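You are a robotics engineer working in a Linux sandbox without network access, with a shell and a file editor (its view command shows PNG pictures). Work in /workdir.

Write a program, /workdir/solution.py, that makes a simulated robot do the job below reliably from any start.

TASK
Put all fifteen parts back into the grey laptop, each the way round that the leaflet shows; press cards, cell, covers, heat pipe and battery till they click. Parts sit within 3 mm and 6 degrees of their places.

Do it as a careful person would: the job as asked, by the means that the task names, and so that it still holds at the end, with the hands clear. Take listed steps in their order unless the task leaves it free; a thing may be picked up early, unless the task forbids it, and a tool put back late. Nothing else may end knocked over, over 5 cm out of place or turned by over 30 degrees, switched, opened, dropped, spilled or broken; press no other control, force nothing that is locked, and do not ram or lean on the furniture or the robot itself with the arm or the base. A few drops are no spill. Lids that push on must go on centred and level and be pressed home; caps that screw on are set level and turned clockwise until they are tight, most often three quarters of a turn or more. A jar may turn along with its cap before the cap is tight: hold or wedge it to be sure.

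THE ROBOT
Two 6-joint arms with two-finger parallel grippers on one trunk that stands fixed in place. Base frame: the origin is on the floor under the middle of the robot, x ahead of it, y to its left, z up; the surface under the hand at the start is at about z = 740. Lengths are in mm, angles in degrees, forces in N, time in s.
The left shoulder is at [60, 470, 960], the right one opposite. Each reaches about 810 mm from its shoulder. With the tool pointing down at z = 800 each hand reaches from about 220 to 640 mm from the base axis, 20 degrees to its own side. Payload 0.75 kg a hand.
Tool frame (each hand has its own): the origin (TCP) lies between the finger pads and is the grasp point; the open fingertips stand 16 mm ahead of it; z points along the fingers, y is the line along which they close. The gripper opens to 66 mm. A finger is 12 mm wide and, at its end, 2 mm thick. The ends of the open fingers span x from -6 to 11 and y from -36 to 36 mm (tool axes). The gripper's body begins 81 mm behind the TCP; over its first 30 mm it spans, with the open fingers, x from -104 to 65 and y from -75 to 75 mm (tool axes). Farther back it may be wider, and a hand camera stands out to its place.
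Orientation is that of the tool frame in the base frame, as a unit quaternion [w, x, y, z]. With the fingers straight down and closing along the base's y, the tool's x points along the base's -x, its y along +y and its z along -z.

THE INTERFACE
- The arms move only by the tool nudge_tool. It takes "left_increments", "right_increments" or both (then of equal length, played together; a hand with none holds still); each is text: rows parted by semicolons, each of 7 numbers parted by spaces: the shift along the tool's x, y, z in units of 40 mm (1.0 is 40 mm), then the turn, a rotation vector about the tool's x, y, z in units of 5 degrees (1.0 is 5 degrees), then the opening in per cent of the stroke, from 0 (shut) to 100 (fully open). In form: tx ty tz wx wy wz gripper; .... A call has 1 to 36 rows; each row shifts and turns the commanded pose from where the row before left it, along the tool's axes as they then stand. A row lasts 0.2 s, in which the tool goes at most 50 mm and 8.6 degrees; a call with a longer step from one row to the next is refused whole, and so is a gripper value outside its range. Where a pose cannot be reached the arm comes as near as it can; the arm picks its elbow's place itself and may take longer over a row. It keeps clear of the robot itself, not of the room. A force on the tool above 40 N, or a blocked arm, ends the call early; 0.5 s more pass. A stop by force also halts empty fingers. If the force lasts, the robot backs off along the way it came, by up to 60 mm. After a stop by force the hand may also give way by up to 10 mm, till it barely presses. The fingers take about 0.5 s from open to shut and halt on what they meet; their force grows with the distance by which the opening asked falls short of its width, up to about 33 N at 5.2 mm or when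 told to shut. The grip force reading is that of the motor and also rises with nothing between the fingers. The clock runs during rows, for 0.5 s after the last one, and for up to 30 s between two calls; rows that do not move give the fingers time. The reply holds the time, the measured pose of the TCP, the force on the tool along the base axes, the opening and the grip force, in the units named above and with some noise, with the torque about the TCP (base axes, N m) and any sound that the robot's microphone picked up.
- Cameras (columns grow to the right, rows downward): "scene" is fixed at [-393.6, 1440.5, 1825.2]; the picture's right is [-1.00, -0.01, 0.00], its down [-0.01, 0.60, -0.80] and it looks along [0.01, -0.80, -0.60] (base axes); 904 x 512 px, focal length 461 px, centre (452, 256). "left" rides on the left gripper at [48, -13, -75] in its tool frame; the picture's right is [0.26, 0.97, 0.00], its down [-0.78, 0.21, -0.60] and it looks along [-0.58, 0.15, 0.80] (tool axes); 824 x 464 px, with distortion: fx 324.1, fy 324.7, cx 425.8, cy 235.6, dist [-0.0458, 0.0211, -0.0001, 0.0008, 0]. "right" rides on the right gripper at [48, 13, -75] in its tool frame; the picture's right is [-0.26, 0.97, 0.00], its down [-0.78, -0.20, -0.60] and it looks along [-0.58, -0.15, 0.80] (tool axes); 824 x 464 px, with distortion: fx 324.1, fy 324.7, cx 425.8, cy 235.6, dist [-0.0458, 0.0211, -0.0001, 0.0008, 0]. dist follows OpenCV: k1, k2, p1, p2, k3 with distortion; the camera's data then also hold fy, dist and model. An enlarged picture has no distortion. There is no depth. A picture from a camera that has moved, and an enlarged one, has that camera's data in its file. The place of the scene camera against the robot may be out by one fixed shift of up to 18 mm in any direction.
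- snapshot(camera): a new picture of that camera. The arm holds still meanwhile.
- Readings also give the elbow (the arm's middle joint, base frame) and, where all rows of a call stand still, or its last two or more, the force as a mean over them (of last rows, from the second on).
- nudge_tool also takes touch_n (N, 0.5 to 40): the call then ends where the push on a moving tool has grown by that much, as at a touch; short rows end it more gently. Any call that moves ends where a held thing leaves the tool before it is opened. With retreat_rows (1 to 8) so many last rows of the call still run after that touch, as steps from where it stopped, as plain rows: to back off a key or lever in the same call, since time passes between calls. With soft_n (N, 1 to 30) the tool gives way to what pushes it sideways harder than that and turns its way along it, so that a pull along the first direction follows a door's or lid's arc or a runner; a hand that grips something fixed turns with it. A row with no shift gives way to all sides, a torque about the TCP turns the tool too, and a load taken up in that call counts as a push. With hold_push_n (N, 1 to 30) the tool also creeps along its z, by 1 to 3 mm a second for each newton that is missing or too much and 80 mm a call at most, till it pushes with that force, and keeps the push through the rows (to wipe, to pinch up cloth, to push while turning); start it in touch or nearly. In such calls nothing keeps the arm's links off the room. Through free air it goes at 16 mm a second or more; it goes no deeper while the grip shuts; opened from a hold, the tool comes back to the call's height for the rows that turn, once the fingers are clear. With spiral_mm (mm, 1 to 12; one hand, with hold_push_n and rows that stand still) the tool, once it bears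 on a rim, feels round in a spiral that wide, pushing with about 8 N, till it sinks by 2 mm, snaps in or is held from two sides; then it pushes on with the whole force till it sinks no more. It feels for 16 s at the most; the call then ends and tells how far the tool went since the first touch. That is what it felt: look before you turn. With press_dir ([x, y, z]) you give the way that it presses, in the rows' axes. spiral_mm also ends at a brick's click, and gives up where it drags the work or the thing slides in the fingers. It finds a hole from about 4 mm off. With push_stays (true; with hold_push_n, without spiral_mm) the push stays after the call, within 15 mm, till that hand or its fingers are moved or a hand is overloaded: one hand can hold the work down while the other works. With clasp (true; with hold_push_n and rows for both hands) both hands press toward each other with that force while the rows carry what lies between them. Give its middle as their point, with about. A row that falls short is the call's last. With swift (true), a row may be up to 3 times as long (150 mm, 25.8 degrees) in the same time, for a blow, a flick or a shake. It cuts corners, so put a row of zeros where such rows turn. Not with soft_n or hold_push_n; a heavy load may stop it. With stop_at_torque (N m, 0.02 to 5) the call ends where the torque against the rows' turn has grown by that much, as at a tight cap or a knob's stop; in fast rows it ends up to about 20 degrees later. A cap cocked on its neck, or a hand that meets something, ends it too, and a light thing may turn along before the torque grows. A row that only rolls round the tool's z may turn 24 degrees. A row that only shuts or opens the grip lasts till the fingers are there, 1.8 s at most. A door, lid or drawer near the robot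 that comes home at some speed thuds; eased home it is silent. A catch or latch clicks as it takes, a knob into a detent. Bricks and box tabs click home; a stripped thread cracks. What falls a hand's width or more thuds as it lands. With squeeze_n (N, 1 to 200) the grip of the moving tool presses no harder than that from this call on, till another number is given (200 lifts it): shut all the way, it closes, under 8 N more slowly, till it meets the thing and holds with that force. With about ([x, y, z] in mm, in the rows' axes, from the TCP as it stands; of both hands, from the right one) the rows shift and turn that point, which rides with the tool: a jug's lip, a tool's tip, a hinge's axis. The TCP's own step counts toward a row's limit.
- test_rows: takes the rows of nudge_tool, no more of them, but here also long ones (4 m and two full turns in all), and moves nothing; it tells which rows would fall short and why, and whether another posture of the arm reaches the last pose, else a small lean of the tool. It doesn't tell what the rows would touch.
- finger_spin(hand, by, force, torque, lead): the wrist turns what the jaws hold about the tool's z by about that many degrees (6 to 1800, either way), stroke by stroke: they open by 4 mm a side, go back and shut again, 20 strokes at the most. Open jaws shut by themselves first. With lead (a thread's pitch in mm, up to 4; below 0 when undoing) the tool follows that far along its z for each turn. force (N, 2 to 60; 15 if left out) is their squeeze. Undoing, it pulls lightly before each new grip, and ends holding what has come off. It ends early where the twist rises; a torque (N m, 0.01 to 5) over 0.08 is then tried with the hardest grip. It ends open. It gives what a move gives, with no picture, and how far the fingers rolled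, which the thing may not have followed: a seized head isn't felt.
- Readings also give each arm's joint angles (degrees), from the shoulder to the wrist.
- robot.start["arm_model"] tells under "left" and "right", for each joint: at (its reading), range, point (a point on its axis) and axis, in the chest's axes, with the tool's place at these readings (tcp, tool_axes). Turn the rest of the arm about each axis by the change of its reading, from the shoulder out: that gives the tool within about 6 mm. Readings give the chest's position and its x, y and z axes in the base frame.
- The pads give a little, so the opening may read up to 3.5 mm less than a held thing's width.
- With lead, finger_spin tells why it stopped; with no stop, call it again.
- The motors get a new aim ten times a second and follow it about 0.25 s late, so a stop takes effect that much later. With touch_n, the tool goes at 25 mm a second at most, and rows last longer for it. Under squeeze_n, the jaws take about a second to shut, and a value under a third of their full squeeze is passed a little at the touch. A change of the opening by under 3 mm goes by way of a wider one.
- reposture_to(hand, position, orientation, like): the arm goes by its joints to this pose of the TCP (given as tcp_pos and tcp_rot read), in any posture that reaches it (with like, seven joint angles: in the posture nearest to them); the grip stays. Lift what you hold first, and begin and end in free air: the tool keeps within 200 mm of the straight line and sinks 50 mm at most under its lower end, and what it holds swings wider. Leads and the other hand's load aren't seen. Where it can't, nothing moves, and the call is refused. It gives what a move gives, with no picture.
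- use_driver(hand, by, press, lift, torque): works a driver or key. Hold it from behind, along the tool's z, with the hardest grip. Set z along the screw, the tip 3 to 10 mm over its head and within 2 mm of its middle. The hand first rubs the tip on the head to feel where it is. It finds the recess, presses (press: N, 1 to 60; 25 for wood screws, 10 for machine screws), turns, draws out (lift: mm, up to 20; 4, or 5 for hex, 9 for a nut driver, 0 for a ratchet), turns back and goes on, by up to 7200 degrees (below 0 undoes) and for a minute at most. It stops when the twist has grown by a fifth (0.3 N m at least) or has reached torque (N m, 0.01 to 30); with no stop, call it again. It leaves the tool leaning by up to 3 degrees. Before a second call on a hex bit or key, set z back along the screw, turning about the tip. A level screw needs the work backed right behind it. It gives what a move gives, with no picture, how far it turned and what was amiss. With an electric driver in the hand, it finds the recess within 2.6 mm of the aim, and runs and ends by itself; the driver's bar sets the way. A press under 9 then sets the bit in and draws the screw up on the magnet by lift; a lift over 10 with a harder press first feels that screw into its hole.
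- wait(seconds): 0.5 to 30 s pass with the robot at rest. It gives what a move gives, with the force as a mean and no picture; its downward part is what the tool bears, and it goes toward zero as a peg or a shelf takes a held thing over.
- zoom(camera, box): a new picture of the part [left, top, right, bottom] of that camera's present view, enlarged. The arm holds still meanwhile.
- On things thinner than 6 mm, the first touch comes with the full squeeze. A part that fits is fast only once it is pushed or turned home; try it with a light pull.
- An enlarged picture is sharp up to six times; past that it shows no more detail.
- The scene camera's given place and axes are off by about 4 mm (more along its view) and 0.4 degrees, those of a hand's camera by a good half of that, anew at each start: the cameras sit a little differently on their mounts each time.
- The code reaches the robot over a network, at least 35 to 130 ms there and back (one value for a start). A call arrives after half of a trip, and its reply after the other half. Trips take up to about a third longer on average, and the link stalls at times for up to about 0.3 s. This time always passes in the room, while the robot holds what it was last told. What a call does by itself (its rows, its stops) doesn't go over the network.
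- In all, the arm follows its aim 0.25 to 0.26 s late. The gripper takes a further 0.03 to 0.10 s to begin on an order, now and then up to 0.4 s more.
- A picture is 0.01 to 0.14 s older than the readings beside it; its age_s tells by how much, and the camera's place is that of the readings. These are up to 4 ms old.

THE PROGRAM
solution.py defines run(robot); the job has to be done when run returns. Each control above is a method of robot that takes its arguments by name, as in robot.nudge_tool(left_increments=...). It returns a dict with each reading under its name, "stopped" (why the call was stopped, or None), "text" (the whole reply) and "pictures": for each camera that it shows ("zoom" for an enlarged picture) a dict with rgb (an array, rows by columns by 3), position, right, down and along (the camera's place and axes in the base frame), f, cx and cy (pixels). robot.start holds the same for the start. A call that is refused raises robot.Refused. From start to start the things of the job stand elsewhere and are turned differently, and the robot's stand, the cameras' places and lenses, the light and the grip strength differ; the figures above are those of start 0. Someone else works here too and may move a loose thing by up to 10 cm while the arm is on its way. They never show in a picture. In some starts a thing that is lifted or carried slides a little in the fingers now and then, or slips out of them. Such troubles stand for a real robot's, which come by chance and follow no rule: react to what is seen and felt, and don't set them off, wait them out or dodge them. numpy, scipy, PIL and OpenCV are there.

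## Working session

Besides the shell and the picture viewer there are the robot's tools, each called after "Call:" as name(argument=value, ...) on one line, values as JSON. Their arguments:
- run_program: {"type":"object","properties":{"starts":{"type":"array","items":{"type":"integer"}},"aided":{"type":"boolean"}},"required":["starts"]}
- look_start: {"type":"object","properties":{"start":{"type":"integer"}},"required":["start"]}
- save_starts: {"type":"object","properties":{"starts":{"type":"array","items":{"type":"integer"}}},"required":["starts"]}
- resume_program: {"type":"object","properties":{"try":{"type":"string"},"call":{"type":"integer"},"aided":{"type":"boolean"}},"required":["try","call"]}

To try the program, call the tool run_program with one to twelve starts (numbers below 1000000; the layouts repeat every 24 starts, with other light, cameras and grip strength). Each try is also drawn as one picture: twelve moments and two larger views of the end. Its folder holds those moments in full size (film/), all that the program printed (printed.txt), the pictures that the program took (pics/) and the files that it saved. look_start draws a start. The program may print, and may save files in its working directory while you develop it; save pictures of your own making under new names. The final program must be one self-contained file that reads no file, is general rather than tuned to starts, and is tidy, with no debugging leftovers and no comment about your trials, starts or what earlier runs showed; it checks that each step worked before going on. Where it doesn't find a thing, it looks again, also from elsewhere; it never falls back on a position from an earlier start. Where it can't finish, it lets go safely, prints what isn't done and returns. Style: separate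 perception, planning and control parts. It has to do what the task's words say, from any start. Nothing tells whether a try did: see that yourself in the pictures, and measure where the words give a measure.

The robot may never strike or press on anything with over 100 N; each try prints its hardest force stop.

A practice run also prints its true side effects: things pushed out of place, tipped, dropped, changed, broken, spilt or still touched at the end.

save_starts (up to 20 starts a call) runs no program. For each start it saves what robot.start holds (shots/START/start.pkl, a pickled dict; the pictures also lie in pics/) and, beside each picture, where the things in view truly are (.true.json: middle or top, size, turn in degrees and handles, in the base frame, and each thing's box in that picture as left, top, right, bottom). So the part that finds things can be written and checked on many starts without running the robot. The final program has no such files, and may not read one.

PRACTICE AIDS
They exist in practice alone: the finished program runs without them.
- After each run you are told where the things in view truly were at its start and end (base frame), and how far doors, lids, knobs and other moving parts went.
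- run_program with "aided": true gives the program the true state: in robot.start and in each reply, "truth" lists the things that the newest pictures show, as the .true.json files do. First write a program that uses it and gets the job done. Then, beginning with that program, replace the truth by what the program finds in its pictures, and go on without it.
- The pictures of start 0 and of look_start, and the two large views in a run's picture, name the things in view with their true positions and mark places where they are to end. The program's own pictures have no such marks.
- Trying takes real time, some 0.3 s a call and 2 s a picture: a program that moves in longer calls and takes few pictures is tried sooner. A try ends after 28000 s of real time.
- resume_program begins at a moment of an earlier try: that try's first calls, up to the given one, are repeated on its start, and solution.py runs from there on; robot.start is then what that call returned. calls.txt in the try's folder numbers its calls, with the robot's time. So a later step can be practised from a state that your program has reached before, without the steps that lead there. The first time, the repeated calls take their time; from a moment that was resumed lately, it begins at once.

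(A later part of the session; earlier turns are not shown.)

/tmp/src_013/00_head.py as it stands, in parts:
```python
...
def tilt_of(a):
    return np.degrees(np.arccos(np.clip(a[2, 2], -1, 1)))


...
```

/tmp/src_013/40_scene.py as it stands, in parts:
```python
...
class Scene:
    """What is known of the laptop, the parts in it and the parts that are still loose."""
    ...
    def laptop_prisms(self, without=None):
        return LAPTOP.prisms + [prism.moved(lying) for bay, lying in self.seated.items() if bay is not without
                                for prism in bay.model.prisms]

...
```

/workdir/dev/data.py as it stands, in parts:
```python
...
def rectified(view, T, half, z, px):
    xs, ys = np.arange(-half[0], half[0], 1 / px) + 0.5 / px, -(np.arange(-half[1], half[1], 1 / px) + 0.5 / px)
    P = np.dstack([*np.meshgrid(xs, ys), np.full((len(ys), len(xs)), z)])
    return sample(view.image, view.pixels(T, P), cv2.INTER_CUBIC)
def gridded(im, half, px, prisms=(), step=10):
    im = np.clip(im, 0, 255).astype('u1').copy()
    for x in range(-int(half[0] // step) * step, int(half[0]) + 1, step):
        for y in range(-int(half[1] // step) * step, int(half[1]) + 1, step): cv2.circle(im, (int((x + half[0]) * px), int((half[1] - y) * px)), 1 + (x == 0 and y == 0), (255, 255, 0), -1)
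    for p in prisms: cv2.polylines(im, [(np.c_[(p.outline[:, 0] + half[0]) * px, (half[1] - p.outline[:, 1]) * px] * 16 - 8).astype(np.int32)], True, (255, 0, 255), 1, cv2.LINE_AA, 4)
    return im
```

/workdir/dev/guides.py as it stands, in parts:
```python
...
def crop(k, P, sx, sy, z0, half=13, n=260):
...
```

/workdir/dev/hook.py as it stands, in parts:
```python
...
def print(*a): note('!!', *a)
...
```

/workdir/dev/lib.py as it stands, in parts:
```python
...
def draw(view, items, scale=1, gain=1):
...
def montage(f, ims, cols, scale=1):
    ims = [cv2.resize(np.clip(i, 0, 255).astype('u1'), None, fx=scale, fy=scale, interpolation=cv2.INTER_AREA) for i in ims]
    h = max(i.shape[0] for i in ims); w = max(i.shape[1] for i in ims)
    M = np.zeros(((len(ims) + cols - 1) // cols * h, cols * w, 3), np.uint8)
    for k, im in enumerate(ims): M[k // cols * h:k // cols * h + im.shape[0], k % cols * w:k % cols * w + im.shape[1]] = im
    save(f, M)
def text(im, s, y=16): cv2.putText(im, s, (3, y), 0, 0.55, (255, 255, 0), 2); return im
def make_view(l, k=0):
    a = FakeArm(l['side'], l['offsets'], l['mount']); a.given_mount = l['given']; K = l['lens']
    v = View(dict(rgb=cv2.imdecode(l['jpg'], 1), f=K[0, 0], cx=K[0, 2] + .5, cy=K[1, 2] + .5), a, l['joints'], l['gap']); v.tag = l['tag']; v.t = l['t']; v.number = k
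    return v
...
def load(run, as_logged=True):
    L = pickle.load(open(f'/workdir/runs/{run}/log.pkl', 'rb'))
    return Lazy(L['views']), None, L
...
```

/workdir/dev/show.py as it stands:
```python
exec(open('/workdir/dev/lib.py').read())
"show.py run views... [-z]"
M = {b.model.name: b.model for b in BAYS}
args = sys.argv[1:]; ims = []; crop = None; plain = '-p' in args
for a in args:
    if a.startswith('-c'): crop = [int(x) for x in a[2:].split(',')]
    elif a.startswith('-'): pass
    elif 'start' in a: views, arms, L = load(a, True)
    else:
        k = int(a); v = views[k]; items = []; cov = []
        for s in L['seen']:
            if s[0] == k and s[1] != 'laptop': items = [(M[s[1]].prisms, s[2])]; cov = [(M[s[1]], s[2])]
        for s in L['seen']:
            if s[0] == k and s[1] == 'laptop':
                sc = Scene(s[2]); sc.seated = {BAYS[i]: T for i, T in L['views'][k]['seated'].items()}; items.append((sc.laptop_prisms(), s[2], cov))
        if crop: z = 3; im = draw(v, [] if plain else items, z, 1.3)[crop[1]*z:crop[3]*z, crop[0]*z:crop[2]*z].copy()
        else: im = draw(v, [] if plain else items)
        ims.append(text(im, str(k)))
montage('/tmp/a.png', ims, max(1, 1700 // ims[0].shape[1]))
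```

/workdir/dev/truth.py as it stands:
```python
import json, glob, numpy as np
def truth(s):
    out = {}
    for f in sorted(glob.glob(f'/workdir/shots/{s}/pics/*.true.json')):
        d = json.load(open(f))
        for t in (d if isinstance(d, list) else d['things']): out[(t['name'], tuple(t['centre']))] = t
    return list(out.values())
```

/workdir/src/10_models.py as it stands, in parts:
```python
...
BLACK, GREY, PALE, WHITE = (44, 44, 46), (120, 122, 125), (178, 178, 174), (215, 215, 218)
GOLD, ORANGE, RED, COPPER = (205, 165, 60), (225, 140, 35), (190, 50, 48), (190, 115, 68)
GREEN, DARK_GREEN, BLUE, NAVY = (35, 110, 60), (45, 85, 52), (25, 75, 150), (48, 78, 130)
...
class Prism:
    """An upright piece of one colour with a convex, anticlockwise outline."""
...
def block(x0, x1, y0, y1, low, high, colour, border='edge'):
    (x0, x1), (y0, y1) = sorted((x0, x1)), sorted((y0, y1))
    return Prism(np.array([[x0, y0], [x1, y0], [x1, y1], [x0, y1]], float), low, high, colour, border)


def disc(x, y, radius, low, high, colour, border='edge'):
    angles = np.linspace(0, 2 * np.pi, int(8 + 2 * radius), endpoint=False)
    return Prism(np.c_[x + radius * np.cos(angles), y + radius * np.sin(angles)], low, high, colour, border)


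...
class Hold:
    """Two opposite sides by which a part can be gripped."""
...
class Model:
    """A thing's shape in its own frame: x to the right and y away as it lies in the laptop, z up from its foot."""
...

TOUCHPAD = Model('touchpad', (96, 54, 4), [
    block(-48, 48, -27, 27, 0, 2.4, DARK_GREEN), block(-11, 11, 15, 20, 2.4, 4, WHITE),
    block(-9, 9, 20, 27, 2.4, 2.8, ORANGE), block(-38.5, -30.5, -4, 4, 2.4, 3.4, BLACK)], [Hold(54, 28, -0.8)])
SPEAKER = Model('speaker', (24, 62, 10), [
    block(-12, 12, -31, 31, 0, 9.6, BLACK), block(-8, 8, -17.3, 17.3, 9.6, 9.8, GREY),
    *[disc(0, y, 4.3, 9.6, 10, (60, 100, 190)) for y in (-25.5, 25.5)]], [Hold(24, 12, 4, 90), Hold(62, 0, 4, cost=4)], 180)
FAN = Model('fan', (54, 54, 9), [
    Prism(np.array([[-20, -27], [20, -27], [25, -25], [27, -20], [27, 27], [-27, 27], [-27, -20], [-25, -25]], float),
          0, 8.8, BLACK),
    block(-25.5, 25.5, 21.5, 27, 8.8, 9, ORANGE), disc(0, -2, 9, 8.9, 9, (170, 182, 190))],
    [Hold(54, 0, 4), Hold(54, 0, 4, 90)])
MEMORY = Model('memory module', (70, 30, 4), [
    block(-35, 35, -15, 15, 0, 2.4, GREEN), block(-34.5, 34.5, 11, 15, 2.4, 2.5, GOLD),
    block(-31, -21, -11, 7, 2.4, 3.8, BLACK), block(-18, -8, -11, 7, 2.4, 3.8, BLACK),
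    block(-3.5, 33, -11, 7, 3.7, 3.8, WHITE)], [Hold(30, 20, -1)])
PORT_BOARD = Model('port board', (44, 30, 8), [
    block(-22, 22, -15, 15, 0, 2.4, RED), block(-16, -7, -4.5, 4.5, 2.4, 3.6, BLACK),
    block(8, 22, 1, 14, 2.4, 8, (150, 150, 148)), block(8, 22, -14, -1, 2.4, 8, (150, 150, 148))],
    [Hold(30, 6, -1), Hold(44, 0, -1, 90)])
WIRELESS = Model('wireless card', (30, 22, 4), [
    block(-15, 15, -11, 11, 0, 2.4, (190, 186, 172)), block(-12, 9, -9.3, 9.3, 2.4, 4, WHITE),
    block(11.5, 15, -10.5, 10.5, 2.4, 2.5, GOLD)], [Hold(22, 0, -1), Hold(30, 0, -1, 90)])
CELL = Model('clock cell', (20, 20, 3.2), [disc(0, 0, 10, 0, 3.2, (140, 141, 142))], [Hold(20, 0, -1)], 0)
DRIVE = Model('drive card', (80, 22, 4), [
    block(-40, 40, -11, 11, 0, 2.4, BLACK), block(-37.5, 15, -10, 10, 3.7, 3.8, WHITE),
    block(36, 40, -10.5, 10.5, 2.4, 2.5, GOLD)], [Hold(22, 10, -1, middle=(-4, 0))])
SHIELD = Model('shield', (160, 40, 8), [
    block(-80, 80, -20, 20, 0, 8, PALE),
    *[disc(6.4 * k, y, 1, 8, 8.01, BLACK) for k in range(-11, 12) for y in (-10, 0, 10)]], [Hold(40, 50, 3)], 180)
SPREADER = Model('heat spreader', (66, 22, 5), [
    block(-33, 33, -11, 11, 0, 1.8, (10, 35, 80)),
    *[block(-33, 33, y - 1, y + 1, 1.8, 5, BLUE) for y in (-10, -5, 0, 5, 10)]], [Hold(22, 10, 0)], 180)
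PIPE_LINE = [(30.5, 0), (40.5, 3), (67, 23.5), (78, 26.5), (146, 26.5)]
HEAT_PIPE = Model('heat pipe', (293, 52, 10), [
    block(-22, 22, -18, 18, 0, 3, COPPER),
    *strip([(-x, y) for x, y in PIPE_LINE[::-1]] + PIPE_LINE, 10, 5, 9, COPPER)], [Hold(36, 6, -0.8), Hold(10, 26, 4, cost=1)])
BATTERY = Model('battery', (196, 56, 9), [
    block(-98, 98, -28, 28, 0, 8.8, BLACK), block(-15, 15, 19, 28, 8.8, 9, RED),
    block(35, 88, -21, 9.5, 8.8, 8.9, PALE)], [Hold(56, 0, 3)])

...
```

View /workdir/start0/pics/000_scene.png

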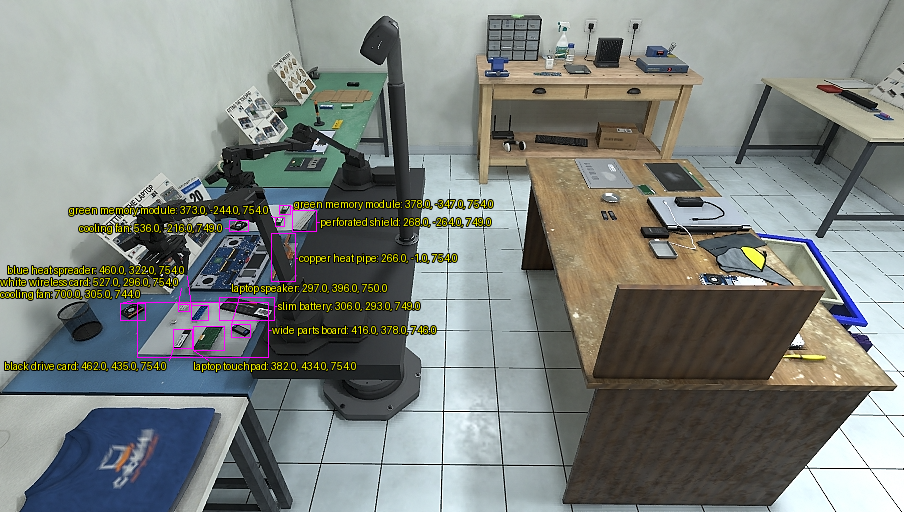

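```bash
cd /workdir && sed -n 1,34p runs/013_start0/printed.txt | cut -c1-220; sed -n 277,345p runs/013_start0/printed.txt | cut -c1-200
```

```text
  48.0 #28 calibrated [441.8   31.45 750.78] [1.45 1.19 1.29 0.98 0.91 1.45 0.75 1.35 0.96] [array([-0.08, -0.35, -0.08,  0.67,  1.32,  2.65]), array([ 0.43,  0.15, -0.44, -2.58,  2.05, -4.4 ])]
  48.0 #28   discover [0, 1, 2, 3, 4, 7, 8, 9, 10] 1 [('heat pipe', 255, 0, -86)]
  48.0 #28   discover [5, 6, 11, 12] 11 [('shield', 268, -262, -100), ('heat spreader', 456, 324, -93), ('speaker', 292, 398, -118), ('memory module', 373, -240, -85), ('fan', 697, 306, 61), ('memory module', 377, -345, 
  80.4 #30   discover [13] 1 []
  83.9 #32   discover [14] 1 []
  87.7 #34   discover [15] 1 [('wireless card', 521, 298, -91)]
  87.7 #34 == bay 0 speaker state 0
  87.7 #34 PICK speaker [292. 398. 746.] left cost 0.0 pitch 14 spin 0 width 24 at [-0. -2.  5.]
  93.5 #36     sight 16 0.99 327 [ 1.4  -0.64 -1.37] [ 0.14 -0.58  0.2 ] at [293.6 397.5 745.1] tilt 0.6
  94.9 #38     sight 17 0.96 327 [ 0.04  0.14 -0.79] [0.43 1.59 0.14] at [293.7 397.6 744.3] tilt 1.2
  99.2 #42     creep 4 [ 4.4 -1.4  3.4  0.9 -1.9 -0.3] -> [-0.1  0.2  3.7  0.1 -0.2  0.1] 1.0
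 100.4 #44     sight 18 0.87 327 [0.15 0.43 0.9 ] [-0.95  0.75  0.16] at [293.8 398.  745.2] tilt 1.8
 102.7 #46     creep 2 [-2.8  2.1  0.6  1.4  1.1  0.4] -> [-1.7  0.1 -0.1  0.8  1.  -0.2] 1.8
 105.8 #49     sight 19 0.89 254 [-0.56  0.53  0.98] [-0.77  0.28  0.25] at [294.7 398.3 770.2] tilt 2.3
 105.8 #49   held gap 22.8 tip in part [[0.2, 5.2, 3.3], [0.2, -4.6, 5.4]] turn [-0.6  2.  -0.2]
 109.0 #51     sight 20 0.89 253 [0.24 0.17 0.12] [-0.46  0.89 -0.05] at [366.8 173.1 769.8] tilt 2.4
 109.0 #51     laptop 20 0.86 474 [0.51 0.32 2.  ] [ 0.19 -0.45 -0.  ] z 752.8
 109.0 #51   land at [-137.   -72.    -2.3] 0
 110.5 #53     sight 21 0.90 250 [ 0.03 -0.02 -0.01] [-0.17  0.3   0.19] at [374.9 166.9 756.5] tilt 1.3
 110.5 #53     laptop 21 0.86 462 [0.2  0.04 0.07] [ 0.26 -0.49  0.  ] z 752.9
 114.9 #57     creep 4 [-2.5  0.3  0.2 -0.2  0.2  0.1] -> [ 1.  -0.5  1.9  0.  -0.3  0.1] 0.5
 116.2 #59     sight 22 0.87 250 [-0.23  0.16  0.15] [ 0.53  0.1  -0.09] at [372.  168.3 753.5] tilt 1.2
 116.2 #59     laptop 22 0.86 440 [-0.26  0.4   0.1 ] [ 0.23 -0.53  0.  ] z 752.9
 122.8 #65     creep 5 [-4.2  2.7 -5.6  0.9  1.4  0.3] -> [-0.2  1.3 -1.9  1.6  2.2  0.2] 1.1
 124.0 #67     sight 23 0.83 253 [-0.05 -0.24 -0.37] [-1.32 -0.27  0.19] at [371.7 166.8 753.3] tilt 3.0
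 124.0 #67     laptop 23 0.87 464 [ 0.05 -0.45 -0.21] [ 0.2 -0.5  0. ] z 752.7
 127.7 #70     creep 2 [-2.7  3.1 -5.4  2.3  1.7 -0. ] -> [-0.4 -0.1 -0.5  2.3  2.4 -0.1] 0.8
 128.9 #72     sight 24 0.89 251 [-0.09  0.26  0.72] [-0.19  0.28 -0.26] at [371.7 169.2 753. ] tilt 3.7
 128.9 #72     laptop 24 0.88 456 [-0.18  0.27  0.19] [ 0.19 -0.53  0.  ] z 752.9
 128.9 #72   landed [-0.1   1.43  3.65] [ 2.4  -2.07 -0.31]
 132.2 #75     sight 25 0.96 292 [-0.63 -0.38  0.2 ] [-0.58 -0.37 -0.05] at [369.8 168.8 749.3] tilt 1.0
 132.2 #75     laptop 25 0.87 592 [-0.08 -0.29  0.26] [ 0.2  -0.47 -0.  ] z 753.2
 132.2 #75   LIES speaker [ 0.06 -0.47 -0.2 ] [-0.59 -0.43 -0.09]
 132.2 #75 == done 0
 449.1 #324 == bay 9 clock cell state 9
 449.1 #324 PICK clock cell [526. 364. 747.] left cost 0.0 pitch 14 spin 0 width 20 at [2. 0. 0.]
 453.4 #326     sight 103 0.96 63 [-2.    1.14  4.3 ] [ 0.03 -0.13  0.  ] at [524.  365.6 751.2] tilt 0.1
 454.8 #328     sight 104 0.79 63 [-0.24 -0.25  0.9 ] [ 0.05 -0.09  0.39] at [523.7 365.4 752.1] tilt 0.2
 456.1 #329     creep 1 [ 1.5 -2.8  2.4 -0.3  0.1  0.2] -> [ 0.4 -0.2  1.9  0.3  0.2 -0.2] 0.6
 457.3 #331     sight 105 0.84 63 [-0.94 -1.01  3.42] [-0.11  0.08 -0.5 ] at [522.8 364.3 755.5] tilt 0.1
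 459.6 #333     creep 2 [-0.8 -0.5  4.3  0.3 -0.  -0.4] -> [-0.1 -0.4 -0.7  0.2 -0.8 -0.1] 1.4
 462.8 #336     sight 106 0.64 47 [-4.16 -5.17 -2.18] [0.   0.02 0.03] at [520.5 360.  779.8] tilt 0.2
 462.8 #336   held gap 18.3 tip in part [[-8.8, -3.5, 1.7], [0.9, -3.4, 4.3]] turn [ 0.1 -0.8  0.1]
 467.1 #338     sight 107 0.64 63 [ -4.03 -11.65  -4.64] [-0.    0.   -0.11] at [424.8  36.3 775.4] tilt 0.6
 467.1 #338     laptop 107 0.70 1547 [ 0.39 -1.04  0.54] [-0.13 -0.2   0.  ] z 752.5
 469.5 #340     sight 108 0.62 63 [ 1.52 -5.71  5.46] [-0.01 -0.01 -0.24] at [425.9  40.3 788.2] tilt 0.4
 469.5 #340     laptop 108 0.68 1413 [-0.09 -0.44 -0.01] [-0.17 -0.18  0.  ] z 752.5
 471.9 #342     sight 109 0.68 63 [-0.89  3.88 -0.06] [-0.   -0.01  0.06] at [426.4  47.8 782.2] tilt 0.5
 471.9 #342     laptop 109 0.65 1370 [-0.04 -0.08  0.3 ] [-0.19 -0.18  0.  ] z 752.8
 471.9 #342   land at [-14.1  -15.6    1.95] 0
 474.0 #344     sight 110 0.71 63 [-0.67  1.11 -2.34] [-0.02 -0.05  0.41] at [426.6  47.7 756.5] tilt 0.2
 474.0 #344     laptop 110 0.64 1279 [-0.24  0.23  0.08] [-0.15 -0.32 -0.  ] z 752.9
 476.3 #345     creep 1 [ 1.6 -2.6  4.4 -0.6 -0.3 -0.5] -> [ 0.5 -0.2  0.7 -0.3 -0.3  0.1] 0.3
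 477.5 #347     sight 111 0.66 63 [ 2.06 -2.6   0.91] [-0.02 -0.02  0.04] at [426.2  43.3 752.9] tilt 1.0
 477.5 #347     laptop 111 0.65 1156 [-0.17  0.07 -0.04] [ 0.07 -0.41  0.  ] z 752.8
 480.9 #349     creep 1 [-0.5  5.3 -0.7 -0.2 -0.8 -0.2] -> [-0.5  0.3 -1.7 -1.4 -0.8 -0.3] 0.4
 482.2 #351     sight 112 0.73 63 [ 0.    0.35 -0.42] [ 0.02 -0.01  0.66] at [424.7  47.2 751.3] tilt 1.8
 482.2 #351     laptop 112 0.67 1127 [ 0.26 -0.34  0.32] [ 0.18 -0.3  -0.  ] z 753.2
 486.4 #354     creep 2 [ 1.3 -0.7  1.3 -1.3 -1.1 -0.7] -> [ 0.9 -0.5  1.4 -1.5 -0.3  0.1] 0.7
 487.7 #356     sight 113 0.73 63 [-0.3   0.97 -1.55] [ 0.02 -0.03  0.04] at [424.4  47.4 750.9] tilt 1.5
 487.7 #356     laptop 113 0.65 1183 [-0.22  0.45 -0.09] [ 0.22 -0.42  0.  ] z 753.1
 489.9 #357     creep 0 [ 0.1 -0.2  1.1 -1.5  0.   0.5] -> [ 0.1 -0.2  1.1 -1.5  0.   0.5] 0.3
 491.1 #359     sight 114 0.64 62 [ 0.58  2.32 -1.52] [ 0.02 -0.02  0.68] at [426.4  47.7 751.1] tilt 1.0
 491.1 #359     laptop 114 0.64 1256 [ 0.27 -0.05 -0.25] [-0.13 -0.32  0.  ] z 752.8
 491.1 #359   landed [-1.74 -0.65 -3.51] [ 0.5   1.16 -0.09]
 493.2 #360     lean 5 [-34.13 -17.56   0.98] [-2.7, 2.9, 7.1]
 494.5 #361     lean 10 [-34.37 -17.6    0.78] [-3.2, 0.4, 11.9]
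 495.5 #362     lean 0 [-34.27 -17.71   0.98] [-6.1, 6.0, 6.2]
 498.6 #365     sight 115 0.64 63 [-0.82 -0.08 -0.54] [ 0.02 -0.    0.  ] at [425.2  45.5 754.2] tilt 0.3
 498.6 #365     laptop 115 0.64 1447 [ 0.09 -0.26 -0.01] [-0.19 -0.19 -0.  ] z 752.8
 498.6 #365   LIES clock cell [-0.17 -0.93 -0.58] [ 0.08 -0.14  0.05]
 503.5 #368     creep 1 [-3.2  1.1 -2.1  0.4  0.3 -0.2] -> [-1.  -0.2 -0.2  0.2 -0.2 -0.3] 1.0
 506.0 #370     lean 6 [-14.24 -18.1    2.7 ] [8.4, -8.9, 7.7]
 507.2 #371     lean 12 [-15.04 -18.7    2.69] [16.5, -18.5, 14.6]
 508.4 #372     lean 18 [-16.28 -19.29   2.48] [16.9, -21.2, 18.0]
 509.7 #373     heard None stopped stopped in row 3 (left hand): the force on the tool passed its limit at 40 N (the readings are from after the stop); the commanded pose is now the measured one
 509.7 #373 !! clock cell: stopped in row 3 (left hand): the force on the tool passed its limit at 40 N (the readings are from after the stop); the commanded pose is now the measured one
 516.1 #378   discover [116] 1 [('clock cell', 420, 69, -161)]
 516.1 #378 PICK clock cell [420.  69. 757.] left cost 0.0 pitch 14 spin 210 width 20 at [-2.  0.  0.]
 519.3 #380     sight 117 1.00 63 [-1.13  1.29 -2.76] [ 0.04 -0.01 -0.  ] at [419.3  70.3 754.6] tilt 1.5
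 520.8 #382     sight 118 1.00 63 [ 0.24  0.22 -1.12] [ 0.08 -0.01 -0.44] at [419.6  70.5 753.5] tilt 1.4
 522.0 #383     creep 1 [ 0.5  2.1 -2.1 -0.2  0.  -0.3] -> [-0.4  0.4  0.4 -0.3  0.3  0.3] 0.6
 523.3 #385     sight 119 1.00 63 [ 0.09  0.03 -0.03] [ 0.09  0.07 -0.08] at [419.6  70.5 753.5] tilt 1.3
 523.3 #385     creep 0 [-0.4 -0.9 -0.5 -0.3 -0.1 -0.1] -> [-0.4 -0.9 -0.5 -0.3 -0.1 -0.1] 1.4
 526.6 #388     sight 120 0.54 63 [ -8.82 -20.07   1.67] [ 0.02 -0.01  0.46] at [415.   47.7 776.1] tilt 0.2
 526.6 #388   held gap 17.8 tip in part [[-18.5, -17.8, -2.2], [-10.0, -12.9, 0.2]] turn [  36.2    0.4 -145.9]
 530.9 #390     sight 121 0.62 56 [-4.95  5.62 -2.12] [ 0.02  0.   -0.62] at [420.3  52.3 781.6] tilt 0.2
 530.9 #390     laptop 121 0.44 1578 [0. 0. 0.] [-0.19 -0.19 -0.  ] z 752.8
 530.9 #390 !! clock cell: the laptop is not where it should be
 558.6 #397     sight 123 0.64 63 [-2.31 -2.64  5.94] [-0.03 -0.01 -0.17] at [418.8  47.3 785.6] tilt 0.2
 558.6 #397     laptop 123 0.57 1411 [-0.51 -0.17  1.21] [ 0.31  0.05 -0.  ] z 752.1
 569.8 #400     sight 124 0.43 63 [ 0.89 -0.07 -0.45] [ 0.02 -0.01  0.51] at [363.5 174.6 785.9] tilt 0.2
 569.8 #400 !! clock cell: the clock cell is not where it should be
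 579.7 #405     sight 126 0.45 63 [10.47 -0.18  2.95] [-0.03  0.01 -0.98] at [374.3 171.9 789.2] tilt 0.6
 579.7 #405 !! clock cell: the clock cell is not where it should be
 600.2 #413 !! clock cell: the clock cell had to be put back
 604.6 #416   discover [128] 1 [('clock cell', 437, 91, -160)]
 604.6 #416 PICK clock cell [437.  91. 759.] left cost 0.1 pitch 21 spin 30 width 20 at [3. 0. 1.]
 607.8 #418     sight 129 0.89 63 [-0.47  1.01 -0.12] [-0.03  0.01 -0.  ] at [436.7  92.3 758.5] tilt 0.8
 609.2 #420     sight 130 0.95 63 [ 0.01  0.02 -1.17] [-0.06  0.07  0.13] at [436.7  92.3 757.3] tilt 0.7
 609.2 #420     creep 0 [-0.2  0.9 -3.7  0.4  0.4  0.3] -> [-0.2  0.9 -3.7  0.4  0.4  0.3] 1.3
 610.8 #421     heard snap stopped None
 610.8 #422     sight 131 1.00 63 [-0.19  0.41 -0.15] [-0.18  0.13  0.11] at [436.5  92.7 757.2] tilt 0.6
```

```bash
cd /workdir && python - <<'E'
import pickle
S=pickle.load(open('/tmp/S.pkl','rb'))
for s in S:
    if s['name']=='clock cell': print(s['run'],s['k'],s['by'],round(s['support'],2),s['pose'][:3,3].round(1), round(s['log']['gap'],1))
E
```

```text
013_start0 103 approach/fetch 0.96 [524.  365.6 751.2] 34.7
013_start0 104 grip/_ 0.79 [523.7 365.4 752.1] 34.7
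013_start0 105 grip/_ 0.84 [522.8 364.3 755.5] 34.7
013_start0 106 grip/_ 0.64 [520.5 360.  779.8] 18.3
013_start0 107 measure_both/deliver 0.64 [424.8  36.3 775.4] 18.3
013_start0 108 measure_both/deliver 0.62 [425.9  40.3 788.2] 18.3
013_start0 109 measure_both/deliver 0.68 [426.4  47.8 782.2] 18.3
013_start0 110 measure_both/land 0.71 [426.6  47.7 756.5] 18.3
013_start0 111 measure_both/land 0.66 [426.2  43.3 752.9] 18.3
013_start0 112 measure_both/land 0.73 [424.7  47.2 751.3] 18.3
013_start0 113 measure_both/land 0.73 [424.4  47.4 750.9] 18.3
013_start0 114 measure_both/land 0.64 [426.4  47.7 751.1] 18.3
013_start0 115 measure_both/inspect 0.64 [425.2  45.5 754.2] 25.1
013_start0 117 approach/fetch 1.0 [419.3  70.3 754.6] 34.8
013_start0 118 grip/_ 1.0 [419.6  70.5 753.5] 34.8
013_start0 119 grip/_ 1.0 [419.6  70.5 753.5] 34.8
013_start0 120 grip/_ 0.54 [415.   47.7 776.1] 17.8
013_start0 121 measure_both/deliver 0.62 [420.3  52.3 781.6] 17.8
013_start0 123 measure_both/deliver 0.64 [418.8  47.3 785.6] 17.8
013_start0 124 measure_both/deliver 0.43 [363.5 174.6 785.9] 17.8
013_start0 126 measure_both/deliver 0.45 [374.3 171.9 789.2] 17.7
013_start0 129 approach/fetch 0.89 [436.7  92.3 758.5] 32.9
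013_start0 130 grip/_ 0.95 [436.7  92.3 757.3] 32.9
013_start0 131 grip/_ 1.0 [436.5  92.7 757.2] 32.7
013_start0 133 approach/fetch 1.0 [438.2  84.6 754.9] 35.0
013_start0 134 grip/_ 1.0 [438.2  84.6 753.7] 35.0
013_start0 135 grip/_ 1.0 [438.3  84.6 753.3] 35.6
013_start0 137 approach/fetch 0.96 [434.7  84.8 755.6] 35.0
013_start0 138 grip/_ 0.96 [434.8  84.9 754.8] 35.0
013_start0 139 grip/_ 1.0 [434.9  85.  754.2] 35.2
013_start0 141 approach/fetch 1.0 [436.9  83.3 754.1] 35.0
013_start0 142 grip/_ 1.0 [436.7  83.1 752.3] 35.0
013_start0 143 grip/_ 1.0 [437.   83.  752.2] 35.4
013_start0 145 approach/fetch 1.0 [437.2  78.1 755.6] 32.9
013_start0 146 grip/_ 1.0 [436.8  78.2 754.3] 32.9
013_start0 147 grip/_ 1.0 [436.8  78.4 753.9] 32.6
013_start0 149 approach/fetch 1.0 [437.7  78.7 755.2] 34.9
013_start0 150 grip/_ 1.0 [437.6  78.7 754.1] 34.9
013_start0 151 grip/_ 1.0 [437.7  78.9 753.7] 34.9
013_start0 152 grip/_ 0.97 [436.4  78.2 775.4] 18.3
013_start1 117 approach/fetch 1.0 [563.6 290.8 751.6] 34.6
013_start1 118 grip/_ 1.0 [563.5 290.7 752.6] 34.6
013_start1 119 grip/_ 0.96 [563.5 290.7 752.7] 34.6
013_start1 120 grip/_ 1.0 [560.7 290.5 778.8] 18.5
013_start1 122 approach/fetch 0.96 [562.7 290.9 751.5] 34.9
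013_start1 123 grip/_ 0.95 [562.9 290.4 752.3] 34.9
013_start1 124 grip/_ 0.91 [563.  290.6 752.6] 34.9
013_start1 125 grip/_ 0.97 [563.4 289.1 778.3] 18.1
013_start1 127 approach/fetch 0.79 [560.7 265.8 757.3] 34.9
013_start1 128 grip/_ 0.66 [560.7 266.2 755.2] 34.9
013_start1 129 grip/_ 0.98 [558.8 267.3 746.9] 34.9
013_start1 130 grip/_ 1.0 [553.7 265.3 766.9] 18.2
013_start1 132 approach/fetch 0.64 [569.9 293.1 737.6] 35.1
013_start1 133 approach/fetch 0.64 [568.2 291.6 740.8] 35.1
013_start1 134 grip/_ 0.59 [568.5 291.2 740. ] 35.1
013_start1 135 grip/_ 0.55 [568.8 292.2 739.3] 35.4
013_start1 137 approach/fetch 0.93 [535.4 303.8 744.5] 34.9
013_start1 138 grip/_ 1.0 [535.4 303.7 745.4] 34.9
013_start1 139 grip/_ 1.0 [535.6 303.8 746.5] 34.6
013_start1 140 grip/_ 1.0 [538.6 307.1 761.1] 18.1
013_start1 143 approach/fetch 0.79 [541.7 307.8 758. ] 35.2
013_start1 144 grip/_ 0.91 [541.6 306.5 745.4] 35.2
013_start1 145 grip/_ 1.0 [541.3 306.8 748. ] 35.1
013_start1 146 grip/_ 1.0 [541.5 304.4 770.3] 18.3
013_start1 148 approach/fetch 0.71 [542.4 306.5 758.5] 35.1
013_start1 149 grip/_ 0.8 [542.5 307.3 760.2] 35.1
013_start1 150 grip/_ 0.79 [542.7 307.4 760.1] 35.1
013_start11 103 approach/fetch 0.96 [538.1 332.3 751.9] 34.7
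013_start11 104 grip/_ 0.84 [538.  332.1 752.9] 34.7
013_start11 105 grip/_ 0.84 [538.  332.1 752.9] 34.7
013_start11 106 grip/_ 0.84 [538.4 333.6 771.1] 18.5
013_start11 108 approach/fetch 1.0 [538.4 333.5 752.5] 35.1
013_start11 109 grip/_ 0.96 [538.3 333.6 752.8] 35.1
013_start11 110 grip/_ 0.98 [538.5 333.4 752.8] 35.1
013_start11 111 grip/_ 0.8 [538.9 333.3 780. ] 18.4
013_start11 113 approach/fetch 0.93 [535.8 334.8 751.8] 34.9
013_start11 114 grip/_ 0.98 [535.8 334.8 751.9] 34.9
013_start11 115 grip/_ 0.98 [535.9 334.7 752.3] 34.9
013_start11 116 grip/_ 1.0 [535.3 334.7 777.7] 18.4
013_start11 118 approach/fetch 0.93 [535.8 334.6 751.4] 35.0
013_start11 119 grip/_ 1.0 [535.8 334.3 752.1] 35.0
013_start11 120 grip/_ 0.98 [535.6 334.2 752.1] 35.0
013_start11 121 grip/_ 0.97 [538.  335.9 778.9] 18.5
013_start11 123 approach/fetch 0.57 [536.6 338.  739.9] 35.1
013_start11 124 approach/fetch 0.61 [542.2 338.3 736.4] 35.1
013_start11 125 grip/_ 0.55 [544.4 340.5 731.5] 35.6
013_start11 127 approach/fetch 0.93 [585.  420.2 745.6] 35.2
013_start11 128 grip/_ 0.89 [584.9 420.  745.4] 35.2
013_start11 129 grip/_ 0.89 [585.3 419.9 745.6] 34.7
013_start11 130 grip/_ 0.94 [579.9 417.7 759.2] 18.2
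013_start11 132 approach/fetch 0.75 [585.3 419.7 758.9] 34.9
013_start11 133 grip/_ 0.77 [585.9 420.3 761. ] 34.9
013_start11 134 grip/_ 0.79 [586.4 420.2 761.1] 34.9
013_start20 83 approach/fetch 1.0 [389.5 309.3 737.5] 35.2
013_start20 84 grip/_ 1.0 [390.6 308.7 739.4] 35.2
013_start20 98 approach/fetch 0.96 [526.  381.  751.6] 35.2
013_start20 99 grip/_ 0.98 [526.4 381.1 752.4] 35.2
013_start20 100 grip/_ 0.96 [526.3 381.  753.1] 35.2
013_start20 101 grip/_ 0.87 [525.2 379.6 776.2] 18.4
013_start20 115 approach/fetch 0.96 [525.  379.2 751.1] 34.4
013_start20 116 grip/_ 0.98 [524.9 379.4 751.3] 34.4
013_start20 117 grip/_ 0.96 [524.8 379.1 751.7] 34.4
013_start20 118 grip/_ 1.0 [526.8 379.6 777.9] 18.3
013_start20 132 approach/fetch 0.96 [528.4 376.6 751.6] 34.9
013_start20 133 grip/_ 0.95 [528.6 376.9 752. ] 34.9
013_start20 134 grip/_ 0.93 [528.9 376.2 752.5] 34.9
013_start20 135 grip/_ 0.93 [527.7 375.6 777.5] 18.5
013_start20 149 approach/fetch 0.89 [527.6 371.5 749.1] 35.0
013_start20 150 grip/_ 0.86 [527.8 371.3 750.4] 35.0
013_start20 151 grip/_ 0.8 [527.9 370.5 751.4] 34.4
013_start20 152 grip/_ 0.76 [530.4 367.1 773.7] 18.6
013_start20 166 approach/fetch 0.86 [531.9 369.  750.5] 35.1
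013_start20 167 grip/_ 0.95 [531.5 367.9 748.6] 35.1
013_start20 168 grip/_ 1.0 [531.9 368.  748.7] 33.9
013_start20 169 grip/_ 0.84 [533.6 365.6 768.6] 18.3
013_start20 183 approach/fetch 0.96 [533.1 365.3 743.5] 35.0
013_start20 184 grip/_ 0.93 [533.  365.3 743.5] 35.3
013_start20 185 grip/_ 0.89 [532.9 365.2 743. ] 35.7
013_start20 199 approach/fetch 0.96 [543.1 359.  745.7] 35.1
013_start20 200 grip/_ 0.95 [543.  358.9 745.2] 35.3
013_start20 201 grip/_ 0.96 [543.3 359.  745. ] 36.4
```

```bash
cd /workdir && python dev/show.py -c260,60,560,300 -p 013_start0 103 105 106 013_start1 119 120 013_start11 105 106 013_start20 100 101
```

```text
(no output)
```

View /tmp/a.png

```text
read_image /tmp/a.png failed: ret.returncode=1, ret.stderr=b'convert: the picture is 900x6480 pixels; each side may be at most 4096\n'
```

```bash
cd /workdir && cat > dev/show.py <<'E'
exec(open('/workdir/dev/lib.py').read())
"show.py [-cX0,Y0,X1,Y1] [-zZOOM] [-p] run views... [run views...]"
M = {b.model.name: b.model for b in BAYS}
args = sys.argv[1:]; ims = []; crop = None; plain = '-p' in args; z = 1
for a in args:
    if a.startswith('-c'): crop = [int(x) for x in a[2:].split(',')]
    elif a.startswith('-z'): z = float(a[2:])
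for a in args:
    if a.startswith('-'): pass
    elif 'start' in a: views, arms, L = load(a, True); run = a
    else:
        k = int(a); v = views[k]; items = []; cov = []
        for s in L['seen']:
            if s[0] == k and s[1] != 'laptop': items = [(M[s[1]].prisms, s[2])]; cov = [(M[s[1]], s[2])]
        for s in L['seen']:
            if s[0] == k and s[1] == 'laptop':
                sc = Scene(s[2]); sc.seated = {BAYS[i]: T for i, T in L['views'][k]['seated'].items()}; items.append((sc.laptop_prisms(), s[2], cov))
        im = draw(v, [] if plain else items, z, 1.2)
        if crop: im = im[int(crop[1]*z):int(crop[3]*z), int(crop[0]*z):int(crop[2]*z)].copy()
        ims.append(text(im, f"{run[4:]} {k} {L['views'][k]['by']}"))
montage('/tmp/a.png', ims, max(1, 1700 // ims[0].shape[1]))
E
python dev/show.py -c220,130,620,420 -z1.4 -p 013_start0 103 105 106 013_start1 119 120 013_start11 105 106 013_start20 100 101
```

```text
(no output)
```

View /tmp/a.png

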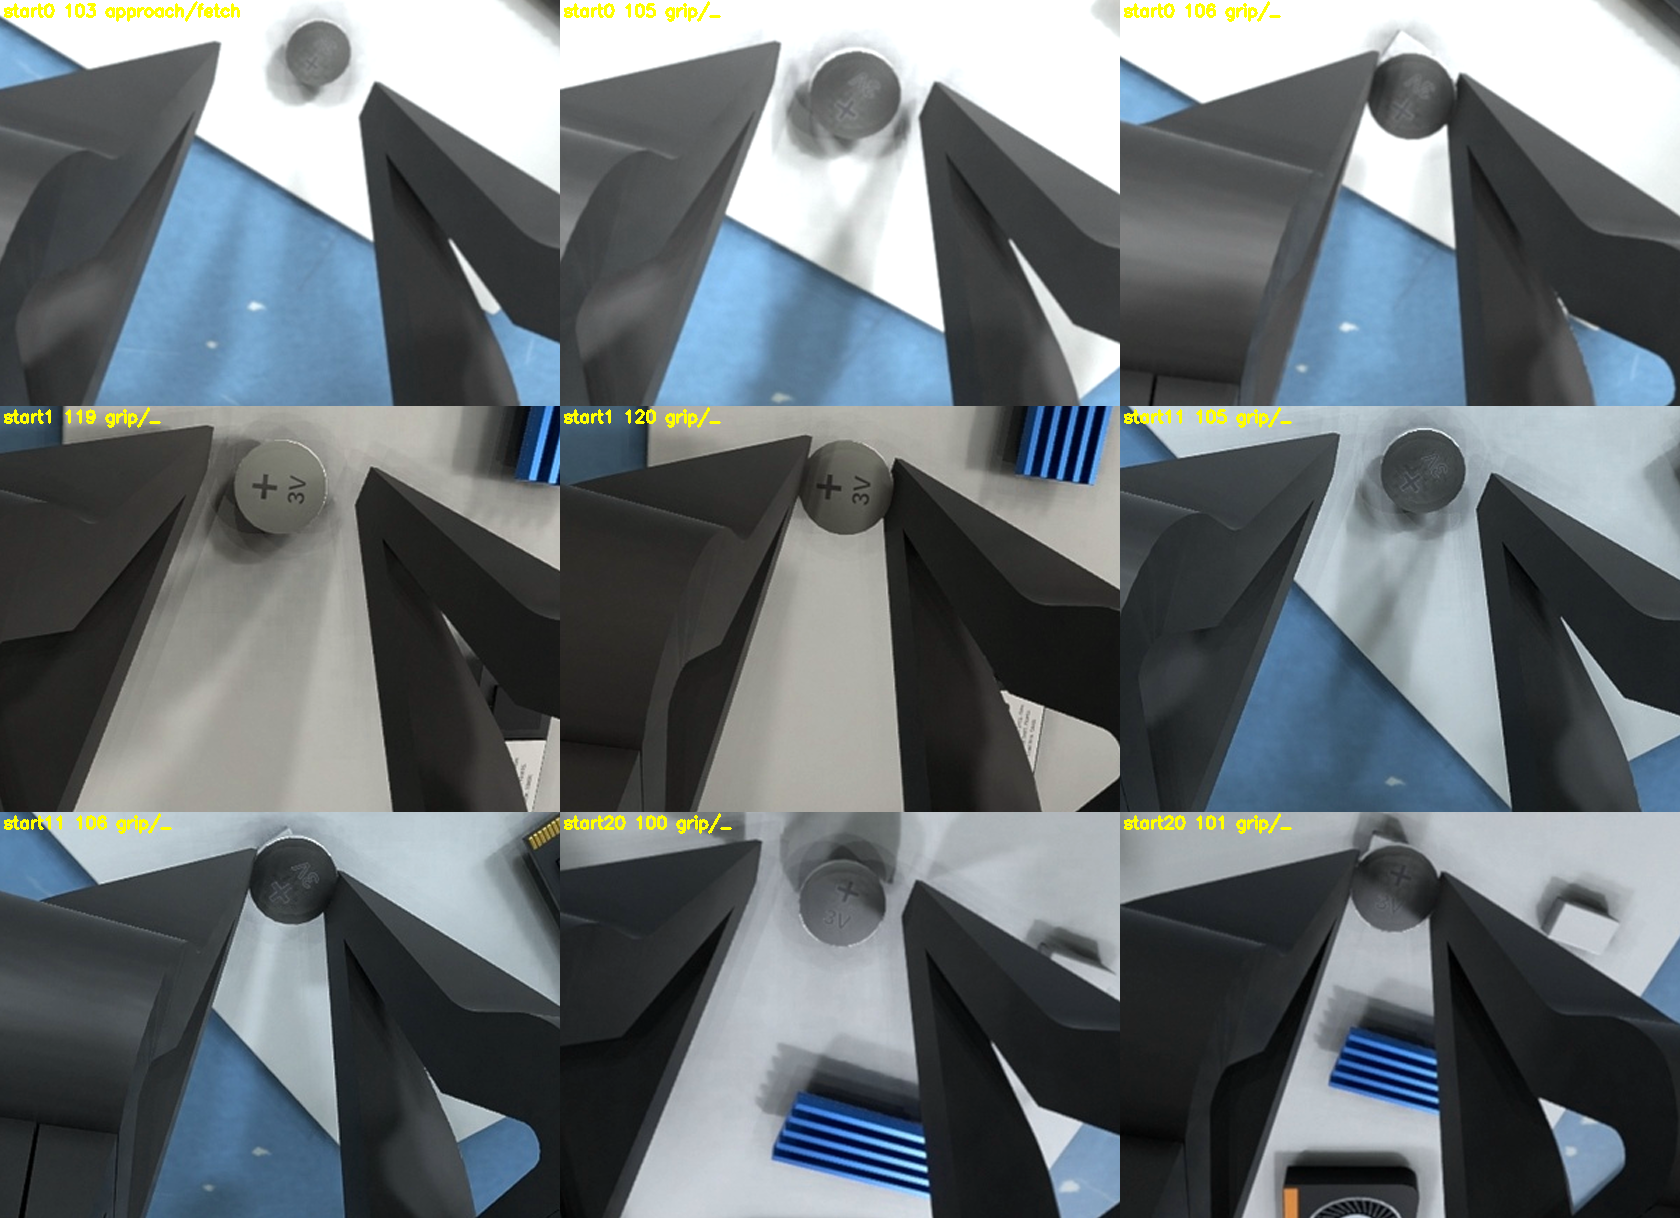

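```bash
cd /workdir && python - <<'E'
import re
p='src/10_models.py'; s=open(p).read()
a=s.index("TOUCHPAD = Model("); b=s.index("PIPE_LINE =")
s=s[:a]+'''TOUCHPAD = Model('touchpad', (96, 54, 4), [
    block(-48, 48, -27, 27, 0, 2.4, DARK_GREEN), block(-28.6, 28.6, -21.5, 21.5, 2.4, 2.41, DARK_GREEN, 'line'),
    block(-11.2, 11.2, 14.9, 20, 2.4, 3.6, WHITE), block(-9.1, 9.1, 20, 27, 2.4, 3.3, ORANGE),
    block(-38.8, -30.4, -4.15, 4.15, 2.4, 3.4, BLACK)], [Hold(54, 28, -0.8)])
SPEAKER = Model('speaker', (24, 62, 10), [
    block(-11.8, 11.8, -31, 31, 0, 9.6, BLACK), block(-8.05, 8.05, -17.2, 17.2, 9.6, 10.2, GREY),
    *[disc(0, y, 4.25, 9.6, 10.4, (60, 100, 190)) for y in (-25.35, 25.35)]],
    [Hold(24, 12, 4, 90), Hold(62, 0, 4, cost=4)], 180)
FAN = Model('fan', (54, 54, 9), [
    Prism(np.array([[-20, -27], [20, -27], [25, -25], [27, -20], [27, 27], [-27, 27], [-27, -20], [-25, -25]], float),
          0, 8.8, BLACK),
    block(-25.15, 25.15, 21.5, 26.6, 8.8, 9, ORANGE), disc(0, -2.05, 19.45, 8.89, 8.9, BLACK, 'line'),
    disc(0, -2.05, 9, 8.9, 9, (170, 182, 190))], [Hold(54, 0, 4), Hold(54, 0, 4, 90)])
MEMORY = Model('memory module', (70, 30, 4), [
    block(-35, 35, -15, 15, 0, 2.4, GREEN), block(-34.3, 34.3, 11.2, 15, 2.4, 2.5, GOLD),
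    block(-31.2, -21.1, -11, 7.1, 2.4, 3.55, BLACK), block(-18.1, -8, -11, 7.1, 2.4, 3.55, BLACK),
    block(-4, 32.25, -11, 7, 3.65, 3.75, WHITE)], [Hold(30, 20, -1)])
PORT_BOARD = Model('port board', (44, 30, 8), [
    block(-22, 22, -15, 15, 0, 2.4, RED), block(-16.3, -7.45, -4.5, 4.5, 2.4, 3.5, BLACK),
    *[block(7.5, 21.3, s * 1.1, s * 13.9, 2.4, 6.5, (150, 150, 148)) for s in (-1, 1)]],
    [Hold(30, 6, -1), Hold(44, 0, -1, 90)])
WIRELESS = Model('wireless card', (30, 22, 4), [
    block(-15, 15, -11, 11, 0, 2.4, (190, 186, 172)), block(-12, 8.7, -9.3, 9.3, 2.4, 4.2, WHITE),
    block(11.35, 15, -10.1, 10.1, 2.4, 2.5, GOLD)], [Hold(22, 0, -1), Hold(30, 0, -1, 90)])
CELL = Model('clock cell', (20, 20, 3.2), [disc(0, 0, 10, 0, 3.2, (140, 141, 142))], [Hold(20, 0, -1)], 0)
DRIVE = Model('drive card', (80, 22, 4), [
    block(-40, 40, -11, 11, 0, 2.4, BLACK), block(-37.5, 15, -9.7, 9.7, 3.55, 3.65, WHITE),
    block(36, 39.6, -10.2, 10.2, 2.4, 2.5, GOLD)], [Hold(22, 10, -1, middle=(-4, 0))])
SHIELD = Model('shield', (160, 40, 8), [
    block(-80, 80, -20, 20, 0, 8, PALE),
    *[disc(6.4 * k, y, 0.95, 8, 8.01, BLACK) for k in range(-11, 12) for y in (-10, 0, 10)]], [Hold(40, 50, 3)], 180)
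SPREADER = Model('heat spreader', (66, 22, 5), [
    block(-33, 33, -11, 11, 0, 1.8, (10, 35, 80)),
    *[block(-33, 33, y - 1, y + 1, 1.8, 5, BLUE) for y in (-10, -5, 0, 5, 10)]], [Hold(22, 10, 0)], 180)
'''+s[b:]
s=s.replace('''    block(-98, 98, -28, 28, 0, 8.8, BLACK), block(-15, 15, 19, 28, 8.8, 9, RED),
    block(35, 88, -21, 9.5, 8.8, 8.9, PALE)]''','''    block(-98.3, 98.3, -28, 28, 0, 8.8, BLACK), block(-15.1, 15.1, 18.7, 27.8, 8.8, 9.2, RED),
    block(35.5, 89.5, -21.65, 9.3, 8.8, 8.9, PALE)]''')
open(p,'w').write(s)
E
cat > /tmp/r1.py <<'E'
exec(open('/workdir/dev/data.py').read())
S = pickle.load(open('/tmp/S.pkl','rb'))
name=sys.argv[1]; m=M[name]; px=float(sys.argv[2]); n=int(sys.argv[3])
ss=[s for s in S if s['name']==name]
ss=[ss[int(i)] for i in np.linspace(0,len(ss)-1,n)]
ims=[]; half=(m.size[0]/2+6,m.size[1]/2+6)
for s in ss:
    v=make_view(s['log']); f=fit(v,m.prisms,s['pose'],(3,3,3,1,1,3),2.5)
    im=gridded(rectified(v,f.pose,half,float(sys.argv[4]),px),half,px,m.prisms if len(sys.argv)<6 else ())
    ims.append(text(im,f"{s['run'][4:]} {s['k']} {s['by']} {f.support:.2f} {tilt_of(f.pose):.1f}"))
montage('/tmp/a.png',ims,max(1,1800//ims[0].shape[1]))
E
python /tmp/r1.py "drive card" 6.4 15 3
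```

```text
(no output)
```

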